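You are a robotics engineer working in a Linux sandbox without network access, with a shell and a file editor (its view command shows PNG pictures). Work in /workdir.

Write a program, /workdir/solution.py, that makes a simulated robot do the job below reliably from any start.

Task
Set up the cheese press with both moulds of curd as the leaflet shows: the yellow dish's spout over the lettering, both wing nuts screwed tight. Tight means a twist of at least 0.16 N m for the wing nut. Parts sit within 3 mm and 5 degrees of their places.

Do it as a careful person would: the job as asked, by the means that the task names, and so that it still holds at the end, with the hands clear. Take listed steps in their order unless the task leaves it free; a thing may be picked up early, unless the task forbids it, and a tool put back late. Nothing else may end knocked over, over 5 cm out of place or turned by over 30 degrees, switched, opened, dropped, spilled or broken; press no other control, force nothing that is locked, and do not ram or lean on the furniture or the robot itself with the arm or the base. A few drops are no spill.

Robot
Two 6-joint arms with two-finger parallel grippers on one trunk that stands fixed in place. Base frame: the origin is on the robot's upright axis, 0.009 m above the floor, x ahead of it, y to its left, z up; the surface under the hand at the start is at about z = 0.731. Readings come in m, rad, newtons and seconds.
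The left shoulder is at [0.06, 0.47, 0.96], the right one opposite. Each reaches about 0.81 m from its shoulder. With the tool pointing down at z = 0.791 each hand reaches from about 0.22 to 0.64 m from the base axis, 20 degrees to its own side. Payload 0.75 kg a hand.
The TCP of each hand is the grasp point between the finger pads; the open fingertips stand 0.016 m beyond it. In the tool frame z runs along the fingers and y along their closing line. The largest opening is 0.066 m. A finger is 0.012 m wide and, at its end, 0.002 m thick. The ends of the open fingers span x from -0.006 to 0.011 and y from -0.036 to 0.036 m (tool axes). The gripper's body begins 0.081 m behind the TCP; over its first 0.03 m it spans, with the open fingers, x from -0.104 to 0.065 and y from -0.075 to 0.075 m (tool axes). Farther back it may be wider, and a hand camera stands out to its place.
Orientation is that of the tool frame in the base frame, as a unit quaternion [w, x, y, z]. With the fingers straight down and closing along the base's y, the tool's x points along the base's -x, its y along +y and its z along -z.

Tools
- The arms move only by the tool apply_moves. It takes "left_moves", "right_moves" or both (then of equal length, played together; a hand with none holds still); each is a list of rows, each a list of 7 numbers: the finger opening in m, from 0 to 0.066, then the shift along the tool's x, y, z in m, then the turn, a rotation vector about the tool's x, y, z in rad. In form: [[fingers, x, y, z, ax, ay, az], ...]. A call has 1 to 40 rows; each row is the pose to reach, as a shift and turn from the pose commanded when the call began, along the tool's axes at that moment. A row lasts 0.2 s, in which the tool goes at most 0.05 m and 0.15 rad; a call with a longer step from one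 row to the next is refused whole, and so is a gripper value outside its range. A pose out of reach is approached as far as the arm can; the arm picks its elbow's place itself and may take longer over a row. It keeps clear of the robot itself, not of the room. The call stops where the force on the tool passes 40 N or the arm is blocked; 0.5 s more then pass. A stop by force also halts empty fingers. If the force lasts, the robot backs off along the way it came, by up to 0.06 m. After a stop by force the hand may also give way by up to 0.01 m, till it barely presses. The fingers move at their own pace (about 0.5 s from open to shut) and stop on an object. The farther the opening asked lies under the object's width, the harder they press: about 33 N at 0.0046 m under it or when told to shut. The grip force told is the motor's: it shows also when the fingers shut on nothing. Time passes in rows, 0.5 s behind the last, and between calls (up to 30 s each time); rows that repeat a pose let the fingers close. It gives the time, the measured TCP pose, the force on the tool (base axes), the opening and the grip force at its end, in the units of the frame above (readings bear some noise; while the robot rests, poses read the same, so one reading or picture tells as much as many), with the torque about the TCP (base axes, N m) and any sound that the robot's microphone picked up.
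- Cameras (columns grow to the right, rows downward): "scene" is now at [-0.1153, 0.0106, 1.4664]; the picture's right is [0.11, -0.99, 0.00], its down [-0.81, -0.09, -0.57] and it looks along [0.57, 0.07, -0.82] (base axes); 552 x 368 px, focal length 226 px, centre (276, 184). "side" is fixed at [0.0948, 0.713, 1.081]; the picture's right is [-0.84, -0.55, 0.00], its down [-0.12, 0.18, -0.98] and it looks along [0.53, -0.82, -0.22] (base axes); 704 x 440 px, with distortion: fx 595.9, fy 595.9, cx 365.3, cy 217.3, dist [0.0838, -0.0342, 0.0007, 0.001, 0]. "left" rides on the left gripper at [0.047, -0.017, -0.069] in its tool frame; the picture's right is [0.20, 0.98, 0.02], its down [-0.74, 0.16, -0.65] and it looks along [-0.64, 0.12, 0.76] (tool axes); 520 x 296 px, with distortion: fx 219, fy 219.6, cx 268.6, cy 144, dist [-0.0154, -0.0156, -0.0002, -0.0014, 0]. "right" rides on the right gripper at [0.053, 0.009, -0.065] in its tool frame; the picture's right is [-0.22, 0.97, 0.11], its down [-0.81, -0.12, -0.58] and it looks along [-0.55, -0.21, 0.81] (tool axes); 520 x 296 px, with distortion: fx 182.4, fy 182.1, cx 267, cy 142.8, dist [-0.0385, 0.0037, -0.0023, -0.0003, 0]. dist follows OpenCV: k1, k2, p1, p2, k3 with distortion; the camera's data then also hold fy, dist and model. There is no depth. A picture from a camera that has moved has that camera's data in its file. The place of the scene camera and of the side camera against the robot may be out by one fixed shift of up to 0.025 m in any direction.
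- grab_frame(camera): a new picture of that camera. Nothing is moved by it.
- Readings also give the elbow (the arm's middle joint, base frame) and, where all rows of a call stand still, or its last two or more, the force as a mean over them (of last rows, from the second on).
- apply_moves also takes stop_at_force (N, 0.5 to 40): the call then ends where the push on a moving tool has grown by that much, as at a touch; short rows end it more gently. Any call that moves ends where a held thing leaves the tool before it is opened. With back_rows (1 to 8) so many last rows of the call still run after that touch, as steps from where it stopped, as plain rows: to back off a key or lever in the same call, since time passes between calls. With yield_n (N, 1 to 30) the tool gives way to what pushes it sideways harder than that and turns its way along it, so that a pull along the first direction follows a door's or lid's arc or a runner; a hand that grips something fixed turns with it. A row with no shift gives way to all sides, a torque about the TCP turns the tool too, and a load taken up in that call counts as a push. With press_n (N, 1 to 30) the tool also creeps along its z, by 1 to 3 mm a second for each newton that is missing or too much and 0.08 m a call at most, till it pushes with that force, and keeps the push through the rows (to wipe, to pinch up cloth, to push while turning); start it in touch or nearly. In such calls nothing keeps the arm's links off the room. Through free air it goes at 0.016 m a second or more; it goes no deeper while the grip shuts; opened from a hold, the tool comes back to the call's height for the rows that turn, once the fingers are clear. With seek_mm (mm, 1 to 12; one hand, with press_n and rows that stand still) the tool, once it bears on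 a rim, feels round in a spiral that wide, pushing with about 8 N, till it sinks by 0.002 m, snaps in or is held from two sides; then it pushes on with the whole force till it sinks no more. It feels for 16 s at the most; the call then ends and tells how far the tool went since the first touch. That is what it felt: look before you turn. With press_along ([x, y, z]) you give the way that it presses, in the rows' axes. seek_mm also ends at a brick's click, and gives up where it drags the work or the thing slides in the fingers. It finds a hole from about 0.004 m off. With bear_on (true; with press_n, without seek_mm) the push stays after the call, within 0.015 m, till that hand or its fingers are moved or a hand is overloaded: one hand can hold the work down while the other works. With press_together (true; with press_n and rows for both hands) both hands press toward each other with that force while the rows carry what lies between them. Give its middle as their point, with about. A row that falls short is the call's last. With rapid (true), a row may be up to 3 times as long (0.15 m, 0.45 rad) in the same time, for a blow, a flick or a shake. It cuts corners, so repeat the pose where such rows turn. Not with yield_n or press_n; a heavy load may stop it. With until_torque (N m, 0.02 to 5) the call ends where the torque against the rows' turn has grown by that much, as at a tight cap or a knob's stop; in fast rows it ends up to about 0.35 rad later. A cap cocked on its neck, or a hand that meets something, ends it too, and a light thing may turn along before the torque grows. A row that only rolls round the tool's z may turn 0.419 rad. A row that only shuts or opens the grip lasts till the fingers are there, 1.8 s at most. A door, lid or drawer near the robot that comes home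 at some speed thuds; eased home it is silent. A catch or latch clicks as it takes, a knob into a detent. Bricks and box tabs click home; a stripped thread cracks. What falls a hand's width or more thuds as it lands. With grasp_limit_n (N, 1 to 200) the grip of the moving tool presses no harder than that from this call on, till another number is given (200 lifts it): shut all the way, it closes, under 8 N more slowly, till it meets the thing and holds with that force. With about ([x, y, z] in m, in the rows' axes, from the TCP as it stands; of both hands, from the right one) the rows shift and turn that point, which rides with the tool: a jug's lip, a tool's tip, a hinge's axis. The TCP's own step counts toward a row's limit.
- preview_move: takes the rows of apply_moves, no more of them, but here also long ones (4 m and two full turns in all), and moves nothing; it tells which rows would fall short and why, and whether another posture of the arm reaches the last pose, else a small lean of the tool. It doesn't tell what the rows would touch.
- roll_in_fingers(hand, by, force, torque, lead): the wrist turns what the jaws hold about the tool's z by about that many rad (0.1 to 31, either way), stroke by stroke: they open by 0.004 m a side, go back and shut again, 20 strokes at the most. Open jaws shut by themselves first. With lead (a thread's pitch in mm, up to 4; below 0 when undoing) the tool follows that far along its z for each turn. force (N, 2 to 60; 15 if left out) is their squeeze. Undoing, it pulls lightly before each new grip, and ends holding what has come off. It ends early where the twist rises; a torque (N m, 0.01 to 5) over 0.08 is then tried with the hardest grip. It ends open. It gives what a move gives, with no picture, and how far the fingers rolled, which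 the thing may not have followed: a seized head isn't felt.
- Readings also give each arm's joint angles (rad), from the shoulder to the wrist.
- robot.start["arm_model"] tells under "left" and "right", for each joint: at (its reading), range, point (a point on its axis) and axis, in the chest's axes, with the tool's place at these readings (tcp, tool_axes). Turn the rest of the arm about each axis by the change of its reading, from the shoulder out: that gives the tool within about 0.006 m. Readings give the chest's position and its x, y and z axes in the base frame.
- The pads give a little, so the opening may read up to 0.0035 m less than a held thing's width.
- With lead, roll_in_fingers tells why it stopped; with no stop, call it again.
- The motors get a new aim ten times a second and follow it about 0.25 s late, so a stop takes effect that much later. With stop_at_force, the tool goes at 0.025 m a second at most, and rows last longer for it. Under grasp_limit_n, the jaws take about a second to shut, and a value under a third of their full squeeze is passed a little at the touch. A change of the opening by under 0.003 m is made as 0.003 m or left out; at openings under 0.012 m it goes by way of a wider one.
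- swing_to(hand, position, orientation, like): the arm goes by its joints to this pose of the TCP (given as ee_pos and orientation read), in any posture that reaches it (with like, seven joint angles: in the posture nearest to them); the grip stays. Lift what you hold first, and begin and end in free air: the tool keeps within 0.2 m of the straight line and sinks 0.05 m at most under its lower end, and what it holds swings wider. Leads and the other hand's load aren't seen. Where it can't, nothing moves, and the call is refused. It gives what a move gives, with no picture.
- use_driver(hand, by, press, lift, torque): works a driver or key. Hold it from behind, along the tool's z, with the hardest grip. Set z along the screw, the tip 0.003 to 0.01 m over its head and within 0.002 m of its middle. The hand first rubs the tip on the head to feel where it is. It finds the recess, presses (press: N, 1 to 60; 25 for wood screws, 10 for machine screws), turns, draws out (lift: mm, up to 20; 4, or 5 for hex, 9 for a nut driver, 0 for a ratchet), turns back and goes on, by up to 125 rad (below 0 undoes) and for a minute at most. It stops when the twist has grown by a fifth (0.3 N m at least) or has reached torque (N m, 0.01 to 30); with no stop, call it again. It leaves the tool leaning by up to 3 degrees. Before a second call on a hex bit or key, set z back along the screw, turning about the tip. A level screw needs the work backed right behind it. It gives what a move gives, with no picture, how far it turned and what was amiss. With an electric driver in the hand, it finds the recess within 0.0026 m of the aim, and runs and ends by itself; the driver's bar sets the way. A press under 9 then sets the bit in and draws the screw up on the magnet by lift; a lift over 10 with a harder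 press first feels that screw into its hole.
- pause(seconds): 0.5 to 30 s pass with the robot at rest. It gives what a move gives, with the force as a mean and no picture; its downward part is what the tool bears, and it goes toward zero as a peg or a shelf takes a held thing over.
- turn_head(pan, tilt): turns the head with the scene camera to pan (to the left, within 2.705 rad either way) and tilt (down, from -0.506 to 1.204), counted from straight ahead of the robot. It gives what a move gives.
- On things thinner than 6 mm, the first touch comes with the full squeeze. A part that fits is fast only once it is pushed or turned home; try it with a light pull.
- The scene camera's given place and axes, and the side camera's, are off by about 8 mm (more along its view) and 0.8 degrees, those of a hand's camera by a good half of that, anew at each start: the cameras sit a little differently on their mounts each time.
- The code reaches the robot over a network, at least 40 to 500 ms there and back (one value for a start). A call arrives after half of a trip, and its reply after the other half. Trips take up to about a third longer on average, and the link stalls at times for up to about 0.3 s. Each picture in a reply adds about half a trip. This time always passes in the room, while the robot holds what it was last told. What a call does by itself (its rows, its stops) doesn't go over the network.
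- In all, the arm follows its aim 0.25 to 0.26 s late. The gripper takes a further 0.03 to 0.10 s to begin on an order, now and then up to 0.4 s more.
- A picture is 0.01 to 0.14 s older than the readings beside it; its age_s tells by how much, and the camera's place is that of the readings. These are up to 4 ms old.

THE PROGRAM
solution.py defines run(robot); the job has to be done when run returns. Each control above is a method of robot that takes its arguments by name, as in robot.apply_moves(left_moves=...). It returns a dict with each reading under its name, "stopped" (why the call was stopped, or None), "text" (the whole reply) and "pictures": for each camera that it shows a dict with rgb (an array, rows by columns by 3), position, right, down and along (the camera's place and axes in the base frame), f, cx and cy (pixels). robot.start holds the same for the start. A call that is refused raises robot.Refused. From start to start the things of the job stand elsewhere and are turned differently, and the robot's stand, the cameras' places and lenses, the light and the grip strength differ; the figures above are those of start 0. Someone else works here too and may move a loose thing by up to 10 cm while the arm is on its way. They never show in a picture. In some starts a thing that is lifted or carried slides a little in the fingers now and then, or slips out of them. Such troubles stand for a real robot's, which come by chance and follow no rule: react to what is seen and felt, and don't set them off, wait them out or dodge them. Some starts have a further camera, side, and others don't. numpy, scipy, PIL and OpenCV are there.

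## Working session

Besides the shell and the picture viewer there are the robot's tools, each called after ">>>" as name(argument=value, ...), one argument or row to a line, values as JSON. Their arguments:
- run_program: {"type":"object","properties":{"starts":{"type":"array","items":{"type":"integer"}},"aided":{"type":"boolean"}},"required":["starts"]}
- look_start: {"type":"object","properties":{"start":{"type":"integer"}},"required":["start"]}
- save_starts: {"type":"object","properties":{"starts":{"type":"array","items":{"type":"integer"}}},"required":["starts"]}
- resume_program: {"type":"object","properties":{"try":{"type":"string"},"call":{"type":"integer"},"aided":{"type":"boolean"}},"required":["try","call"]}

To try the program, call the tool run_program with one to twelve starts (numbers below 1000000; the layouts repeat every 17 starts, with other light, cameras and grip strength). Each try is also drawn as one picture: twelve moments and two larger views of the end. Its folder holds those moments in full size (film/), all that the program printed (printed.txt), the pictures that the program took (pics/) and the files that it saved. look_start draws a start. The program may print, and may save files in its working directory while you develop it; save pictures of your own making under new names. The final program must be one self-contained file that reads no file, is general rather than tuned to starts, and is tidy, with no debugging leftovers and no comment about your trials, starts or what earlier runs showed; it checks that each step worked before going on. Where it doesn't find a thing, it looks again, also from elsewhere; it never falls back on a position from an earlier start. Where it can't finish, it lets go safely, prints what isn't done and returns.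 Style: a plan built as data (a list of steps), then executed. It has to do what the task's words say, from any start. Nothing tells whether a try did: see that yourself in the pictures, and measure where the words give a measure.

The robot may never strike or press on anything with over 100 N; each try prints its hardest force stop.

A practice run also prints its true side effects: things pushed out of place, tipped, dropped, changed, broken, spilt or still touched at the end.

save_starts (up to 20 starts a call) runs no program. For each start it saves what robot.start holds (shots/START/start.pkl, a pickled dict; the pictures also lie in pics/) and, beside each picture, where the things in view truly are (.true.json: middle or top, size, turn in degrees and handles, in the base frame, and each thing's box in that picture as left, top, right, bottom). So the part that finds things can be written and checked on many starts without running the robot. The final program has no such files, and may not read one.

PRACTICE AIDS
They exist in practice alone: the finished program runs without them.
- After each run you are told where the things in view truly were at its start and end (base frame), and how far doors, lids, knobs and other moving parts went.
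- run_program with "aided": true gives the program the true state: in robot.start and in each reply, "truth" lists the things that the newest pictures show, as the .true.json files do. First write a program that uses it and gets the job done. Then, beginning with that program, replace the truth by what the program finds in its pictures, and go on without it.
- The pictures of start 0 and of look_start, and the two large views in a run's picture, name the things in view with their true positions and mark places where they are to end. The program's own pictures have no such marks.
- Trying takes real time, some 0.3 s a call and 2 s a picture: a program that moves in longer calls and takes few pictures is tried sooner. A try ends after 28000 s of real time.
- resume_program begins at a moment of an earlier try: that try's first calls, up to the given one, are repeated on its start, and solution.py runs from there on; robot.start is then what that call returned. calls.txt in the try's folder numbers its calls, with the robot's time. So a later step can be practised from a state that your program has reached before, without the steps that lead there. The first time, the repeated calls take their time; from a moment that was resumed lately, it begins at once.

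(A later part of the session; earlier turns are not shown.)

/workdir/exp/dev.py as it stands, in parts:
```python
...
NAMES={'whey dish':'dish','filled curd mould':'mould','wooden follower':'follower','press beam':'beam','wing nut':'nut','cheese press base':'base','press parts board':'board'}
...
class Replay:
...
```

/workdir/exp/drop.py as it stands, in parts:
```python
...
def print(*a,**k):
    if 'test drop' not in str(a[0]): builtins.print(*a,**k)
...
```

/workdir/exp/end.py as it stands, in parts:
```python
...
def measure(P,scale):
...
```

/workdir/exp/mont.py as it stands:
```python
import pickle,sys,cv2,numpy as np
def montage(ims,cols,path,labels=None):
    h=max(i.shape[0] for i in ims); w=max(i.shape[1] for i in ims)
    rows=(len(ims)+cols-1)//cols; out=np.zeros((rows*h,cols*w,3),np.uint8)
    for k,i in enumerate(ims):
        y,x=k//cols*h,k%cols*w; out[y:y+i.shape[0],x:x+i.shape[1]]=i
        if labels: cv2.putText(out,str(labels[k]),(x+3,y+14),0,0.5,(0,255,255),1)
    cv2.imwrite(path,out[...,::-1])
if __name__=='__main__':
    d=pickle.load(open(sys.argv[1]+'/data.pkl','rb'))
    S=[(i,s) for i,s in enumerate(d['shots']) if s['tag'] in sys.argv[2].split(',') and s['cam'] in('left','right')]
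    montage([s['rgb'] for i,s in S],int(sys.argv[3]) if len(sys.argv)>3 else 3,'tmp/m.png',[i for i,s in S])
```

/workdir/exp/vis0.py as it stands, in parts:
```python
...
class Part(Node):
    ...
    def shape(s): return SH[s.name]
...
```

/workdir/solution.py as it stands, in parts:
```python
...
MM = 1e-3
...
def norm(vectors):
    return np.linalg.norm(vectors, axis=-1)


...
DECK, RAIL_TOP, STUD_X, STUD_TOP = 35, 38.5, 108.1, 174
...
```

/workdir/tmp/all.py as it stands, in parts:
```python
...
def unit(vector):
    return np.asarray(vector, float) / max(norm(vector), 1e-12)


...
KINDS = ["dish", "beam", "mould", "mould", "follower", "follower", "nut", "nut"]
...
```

```bash
cd /workdir/exp && cat > m51.py <<'E'
from end import *
D={139:"468 18 798 -86|485 -21 825|479 59 825|485 -21 863|478 59 863|481 19 896 94|474 122 917|489 -82 917|483 23 -84",
140:"478 -142 795 -93|493 -103 821|489 -181 821|489 -181 858|493 -103 858|490 -143 891 87|496 -42 912|485 -244 912|501 -146 -95",
141:"497 -99 805 -93|509 -139 832|513 -59 832|508 -139 870|512 -59 870|510 -99 903 87|515 3 924|506 -201 924|509 -98 -90",
142:"502 -90 796 -91|517 -51 822|514 -129 822|515 -128 860|517 -50 860|517 -89 893 89|518 12 914|513 -191 914|512 -85 -90",
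143:"494 3 803 -92|507 -37 830|509 43 830|506 -38 869|509 43 869|507 3 902 88|511 106 924|505 -101 924|508 7 -91",
144:"491 -75 808 -92|506 -33 836|505 -117 836|505 -116 876|507 -33 876|505 -74 911 89|508 33 933|503 -183 933|506 -74 -91",
145:"482 -64 790 -85|499 -104 818|493 -23 818|493 -22 857|499 -103 857|497 -63 891 95|487 41 913|506 -168 913|497 -62 -86",
146:"470 25 798 -85|481 67 826|487 -14 826|488 -14 864|481 68 864|484 27 898 95|474 131 920|493 -78 920|484 29 -83",
147:"477 -156 789 -91|491 -116 816|489 -196 816|492 -116 854|489 -196 854|490 -157 887 89|492 -54 909|488 -259 909|495 -159 -94",
148:"466 -55 790 -90|480 -97 818|481 -14 818|481 -96 858|481 -14 858|479 -54 892 90|480 53 915|480 -162 915|480 -54 -90",
149:"485 -130 801 -90|500 -88 829|499 -172 829|499 -172 868|501 -88 868|501 -130 903 90|499 -23 926|500 -238 926|507 -134 -92",
150:"470 -158 789 -88|484 -115 817|486 -198 817|486 -197 856|484 -116 856|483 -158 891 92|480 -51 913|488 -265 913|488 -158 -89"}
for s,l in D.items():
    r=[[float(x) for x in p.split()] for p in l.split('|')]; P={}
    for k,v in zip('dish mould mould follower follower beam nut nut'.split(),r): P.setdefault(k,[]).append((np.array(v[:3])/1e3,(v+[0])[3]))
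    sc=norm(P['nut'][0][0]-P['nut'][1][0])/(2*STUD_X*MM)
    print(s,measure(P,sc),'press moved %.0f mm'%norm((P['nut'][0][0]+P['nut'][1][0])[:2]*500-r[8][:2]))
E
python m51.py; cd ..; cmp solution.py tmp/solution_051.py && echo same; python - <<'E'
import cv2,glob,numpy as np,os
print(sorted(os.listdir('/workdir/runs/051_start143/film')))
E
```

```text
139 d[-1.   0.3]-0 m[-0.9  0.5] m[-1.1  0.4] f[-0.9  0.5] f[-1.1 -0.6] b[-1.  -0.6]-0 worst 1.2 nuts [22.2, 22.2] press moved 3 mm
140 d[0.3 1.3]0 m[1.7 0.6] m[0.3 0.3] f[1.7 0.6] f[0.3 0.3] b[-0.  -0.5]0 worst 1.8 nuts [22.4, 22.4] press moved 11 mm
141 d[-0.6  0.4]-0 m[0.1 0.3] m[-0.1  0.7] f[0.1 -0.7] f[-0.1 -0.3] b[-0.  -0.5]-0 worst 0.7 nuts [22.2, 22.2] press moved 2 mm
142 d[-0.8  0.4]0 m[0.4 -0.5] m[-1.4  0.6] f[1.4 0.4] f[-0.4  0.5] b[0.5 1.5]0 worst 1.6 nuts [22.4, 22.4] press moved 6 mm
143 d[0.1 0.1]-0 m[1.2 0.1] m[-0.2 -0.2] f[0.2 -0.8] f[-0.2 -0.2] b[0.5 -1. ]-0 worst 1.2 nuts [23.0, 23.0] press moved 5 mm
144 d[-0.3  0.2]-1 m[0.5 0.5] m[-0.5 -0.5] f[1.5 0.4] f[-0.4  0.5] b[1.  -0.5]0 worst 1.5 nuts [22.0, 22.0] press moved 1 mm
145 d[0.8 -0.2]-0 m[0.7 -1.2] m[-0.6  0.2] f[1.7 -1.1] f[0.4 0.3] b[0.5 0.5]-0 worst 2.0 nuts [22.7, 22.7] press moved 2 mm
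146 d[-0.3  0.7]-0 m[0.6 -0.2] m[-0.7  1.2] f[0.5 0.8] f[0.3 1.3] b[0.5 0.5]-0 worst 1.4 nuts [22.7, 22.7] press moved 3 mm
147 d[0.2 1. ]0 m[0.8 -0.2] m[0.2 0.2] f[0.8 -0.2] f[0.2 1.2] b[-0.5  0. ]0 worst 1.2 nuts [23.2, 23.2] press moved 6 mm
148 d[-0.5  0.7]0 m[-0.2  0. ] m[-1.8  1. ] f[0.8 1. ] f[-1.8  1. ] b[0.5 -1. ]0 worst 2.0 nuts [23.1, 23.1] press moved 1 mm
149 d[0.6 0.2]-0 m[0.8 -0.7] m[0.2 0.7] f[0.8 -0.7] f[0.2 1.7] b[0.5 1.5]-0 worst 1.7 nuts [23.1, 23.1] press moved 8 mm
150 d[0.5 0.6]-0 m[2.1 0.5] m[0.9 1.6] f[3.  0.5] f[-0.1  1.6] b[0. -1.]-0 worst 3.1 nuts [22.2, 22.2] press moved 4 mm
same
['00_0s.png', '01_119s.png', '02_244s.png', '03_506s.png', '04_661s.png', '05_785s.png', '06_838s.png', '07_1037s.png', '08_1213s.png', '09_1495s.png', '10_1672s.png', '11_1994s.png']
```

View /workdir/runs/051_start143/film.png

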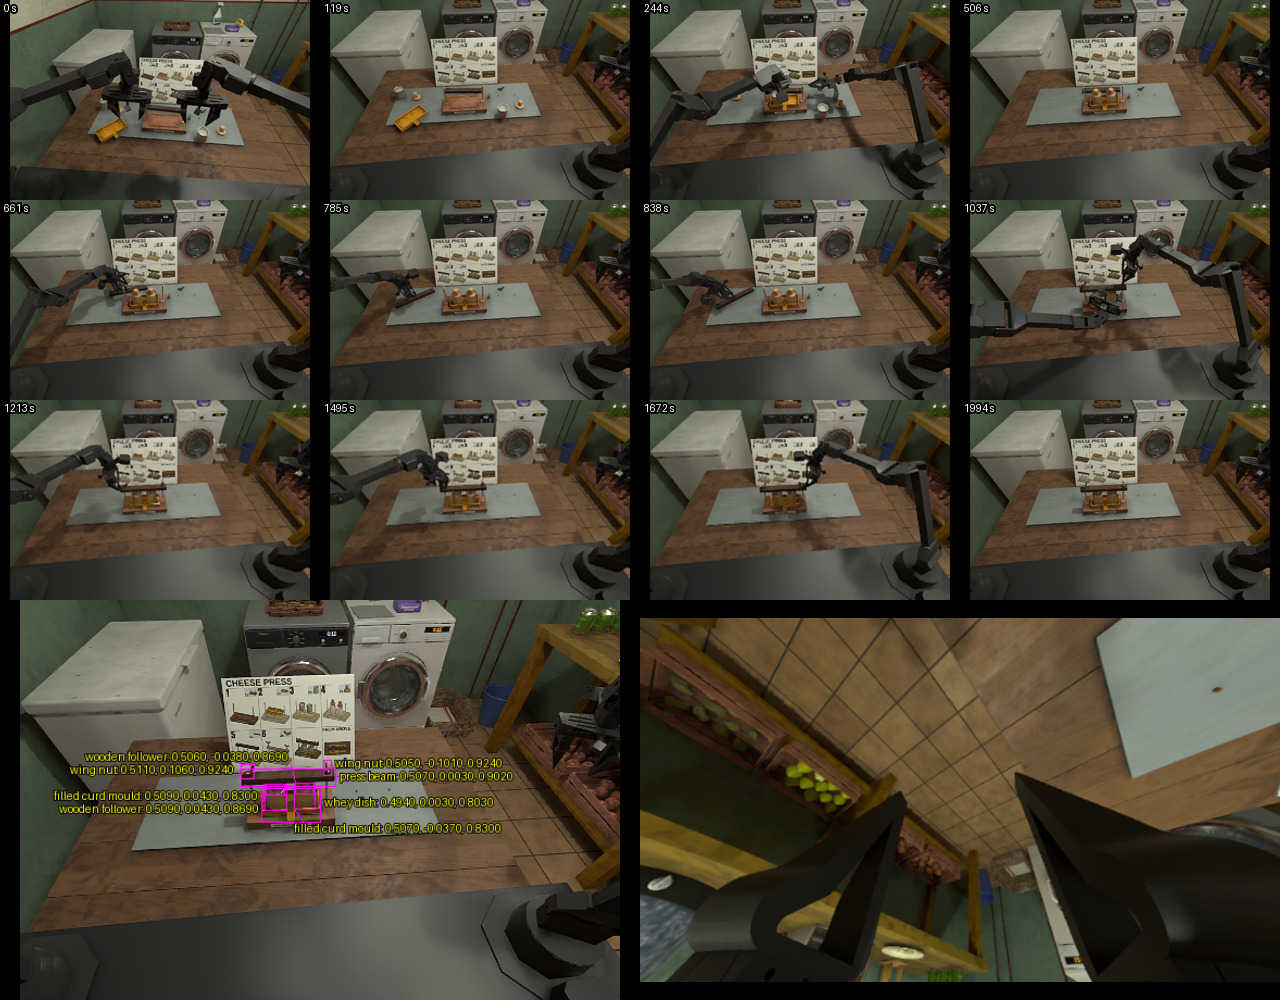

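```bash
cd /workdir/exp && cat > play.py <<'E'
from dev import *
rows=[];names=[]
for run in sorted(sum((glob.glob(f'/workdir/runs/{a}*') for a in sys.argv[1:]),[])):
    R=Replay(run.split('/')[-1]); sc=[t['size'][0]/.9 for r in R.tape.values() for t in r.get('truth',[]) if t['name']=='press parts board'][0]
    acc=[];seen=set()
    for n in sorted(R.tape)[-130:]:
        P={k:sorted([t['centre'] for t in R.tape[n].get('truth',[]) if NAMES.get(t['name'])==k],key=lambda c:c[1]) for k in set(KINDS)}
        if R.tape[n]['pictures'] and all(len(P[k])==KINDS.count(k) for k in P):
            a,b=np.array(P['nut']); u=unit((b-a)[:2]); c=(a+b)[:2]/2; M=np.array([u,[u[1],-u[0]]])
            acc.append([M@(np.array(t[:2])-c)*1e3 for k in('dish','mould','follower','beam','nut') for t in P[k]])
    if len(acc)>4: rows.append((np.mean(acc,0),sc)); names.append(run[-12:])
X=np.array([r[0] for r in rows]); S=np.array([r[1] for r in rows]); N=X/S[:,None,None]; print(len(X))
def st(n,v): print(n,'mean %.2f sd %.2f'%(v.mean(),v.std()),np.percentile(v,[0,10,50,90,100]))
st('stud',N[:,7,0]); st('dish x',N[:,0,0]); st('dish y',N[:,0,1])
st('mR-dish x',N[:,1,0]-N[:,0,0]); st('mL-dish x',N[:,2,0]-N[:,0,0]); st('mR-dish y',N[:,1,1]-N[:,0,1]); st('mL-dish y',N[:,2,1]-N[:,0,1])
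for i,s in((1,'R'),(2,'L')):
    st('f-m x'+s,N[:,i+2,0]-N[:,i,0]); st('f-m y'+s,N[:,i+2,1]-N[:,i,1]); st('f-m'+s,norm(N[:,i+2]-N[:,i]))
for ring in(42,42.5):
    d=np.c_[norm(X[:,3]-np.outer(S,(-ring,0))),norm(X[:,4]-np.outer(S,(ring,0)))]; st(f'follower {ring}',d.max(1)); print(np.sort(d.max(1))[-8:])
E
python play.py 042 043 048 050
```

```text
48
stud mean 108.00 sd 0.09 [107.7  107.91 108.01 108.11 108.16]
dish x mean 0.01 sd 0.53 [-0.89 -0.76  0.02  0.64  0.94]
dish y mean -14.50 sd 0.49 [-15.68 -15.28 -14.4  -13.98 -13.8 ]
mR-dish x mean -41.95 sd 0.48 [-42.93 -42.49 -42.01 -41.34 -41.04]
mL-dish x mean 42.02 sd 0.49 [41.04 41.3  42.1  42.63 42.84]
mR-dish y mean 14.58 sd 0.49 [13.58 13.89 14.58 15.25 15.38]
mL-dish y mean 14.59 sd 0.46 [13.35 14.1  14.55 15.25 15.52]
f-m xR mean 0.07 sd 0.42 [-0.94 -0.49  0.06  0.68  0.91]
f-m yR mean -0.13 sd 0.37 [-0.99 -0.66 -0.12  0.38  0.64]
f-mR mean 0.54 sd 0.22 [0.14 0.25 0.53 0.83 0.99]
f-m xL mean 0.22 sd 0.34 [-0.51 -0.22  0.21  0.66  0.91]
f-m yL mean -0.06 sd 0.32 [-0.93 -0.55  0.02  0.28  0.48]
f-mL mean 0.46 sd 0.24 [0.   0.19 0.42 0.83 0.97]
follower 42 mean 1.36 sd 0.41 [0.55 0.91 1.28 1.9  2.38]
[1.78 1.84 1.89 1.94 1.96 2.02 2.15 2.38]
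follower 42.5 mean 1.46 sd 0.54 [0.2  0.93 1.34 2.28 2.81]
[2.22 2.25 2.26 2.35 2.45 2.49 2.6  2.81]
```

```bash
cd /workdir/exp && sed -i 's/^for s,l in D.items/import end; end.RING_X=42.0\nfor s,l in D.items/' m51.py && python m51.py | sed 's/ d\[.*worst/ worst/'; cd ..; ls runs/051_start150; tail -8 runs/051_start150/calls.txt | cut -c1-200; for r in runs/051*; do echo $r torque $(grep -a -c -i "torque.*\(grown\|stopp\)\|stopp.*torque" $r/calls.txt) thud $(grep -a -c -i thud $r/calls.txt); done
python - <<'E'
import cv2,glob,numpy as np
ims=[]
for r in sorted(glob.glob('/workdir/runs/051*')):
    im=cv2.imread(sorted(glob.glob(r+'/film/*'))[-1]); h,w=im.shape[:2]
    c=cv2.resize(im[int(h*.28):int(h*.72),int(w*.28):int(w*.72)],(480,320),interpolation=cv2.INTER_CUBIC)
    cv2.putText(c,r[-3:],(4,18),0,.6,(0,255,255),2); ims.append(c)
cv2.imwrite('/workdir/tmp/ends51.png',np.vstack([np.hstack(ims[i:i+4]) for i in(0,4,8)]))
E
```

```text
139 worst 1.5 nuts [22.2, 22.2] press moved 3 mm
140 worst 1.4 nuts [22.4, 22.4] press moved 11 mm
141 worst 0.8 nuts [22.2, 22.2] press moved 2 mm
142 worst 1.6 nuts [22.4, 22.4] press moved 6 mm
143 worst 1.1 nuts [23.0, 23.0] press moved 5 mm
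144 worst 1.1 nuts [22.0, 22.0] press moved 1 mm
145 worst 1.6 nuts [22.7, 22.7] press moved 2 mm
146 worst 1.5 nuts [22.7, 22.7] press moved 3 mm
147 worst 1.4 nuts [23.2, 23.2] press moved 6 mm
148 worst 1.6 nuts [23.1, 23.1] press moved 1 mm
149 worst 1.8 nuts [23.1, 23.1] press moved 8 mm
150 worst 2.6 nuts [22.2, 22.2] press moved 4 mm
calls.txt
film
film.png
pics
printed.txt
solution.py
587 1366.5 s apply_moves
588 1368.3 s apply_moves
589 1369.6 s apply_moves
590 1370.8 s swing_to
591 1372.0 s apply_moves
592 1373.9 s apply_moves
593 1374.2 s grab_frame
594 1380.5 s apply_moves
runs/051_start139 torque 0 thud 0
runs/051_start140 torque 0 thud 0
runs/051_start141 torque 0 thud 0
runs/051_start142 torque 0 thud 0
runs/051_start143 torque 0 thud 0
runs/051_start144 torque 0 thud 0
runs/051_start145 torque 0 thud 0
runs/051_start146 torque 0 thud 0
runs/051_start147 torque 0 thud 0
runs/051_start148 torque 0 thud 0
runs/051_start149 torque 0 thud 0
runs/051_start150 torque 0 thud 0
```

View /workdir/tmp/ends51.png

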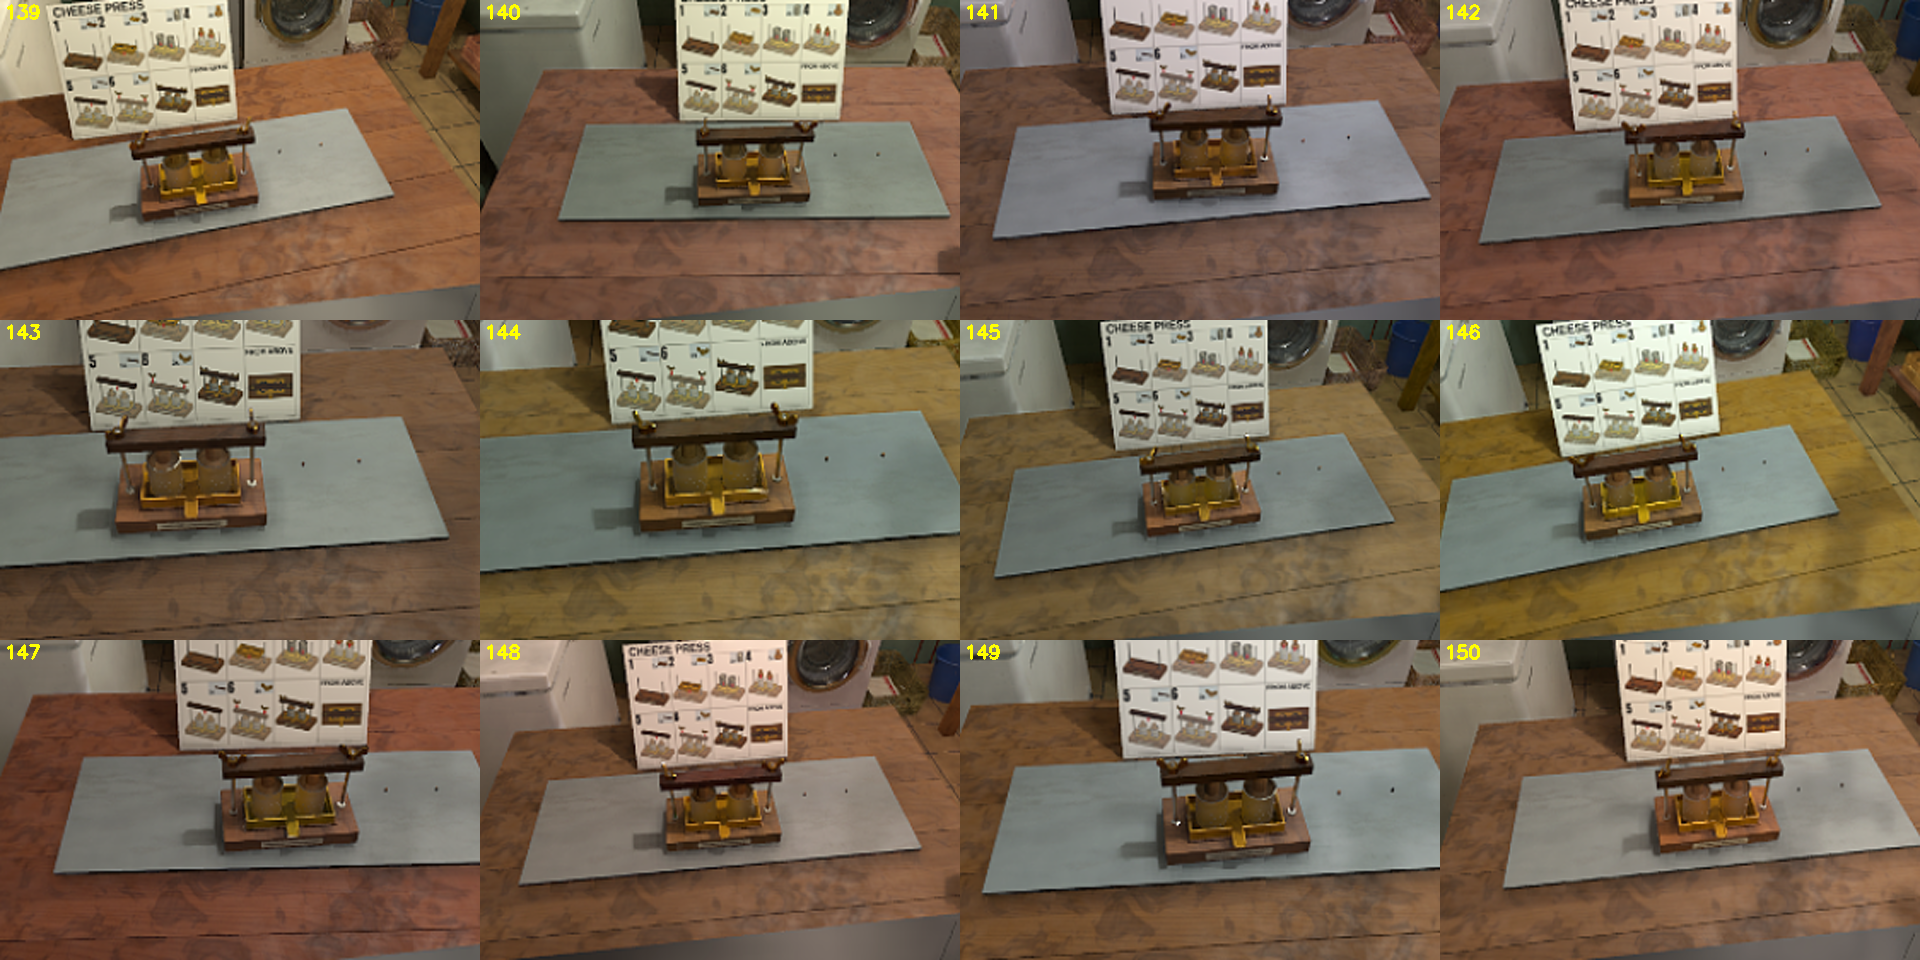

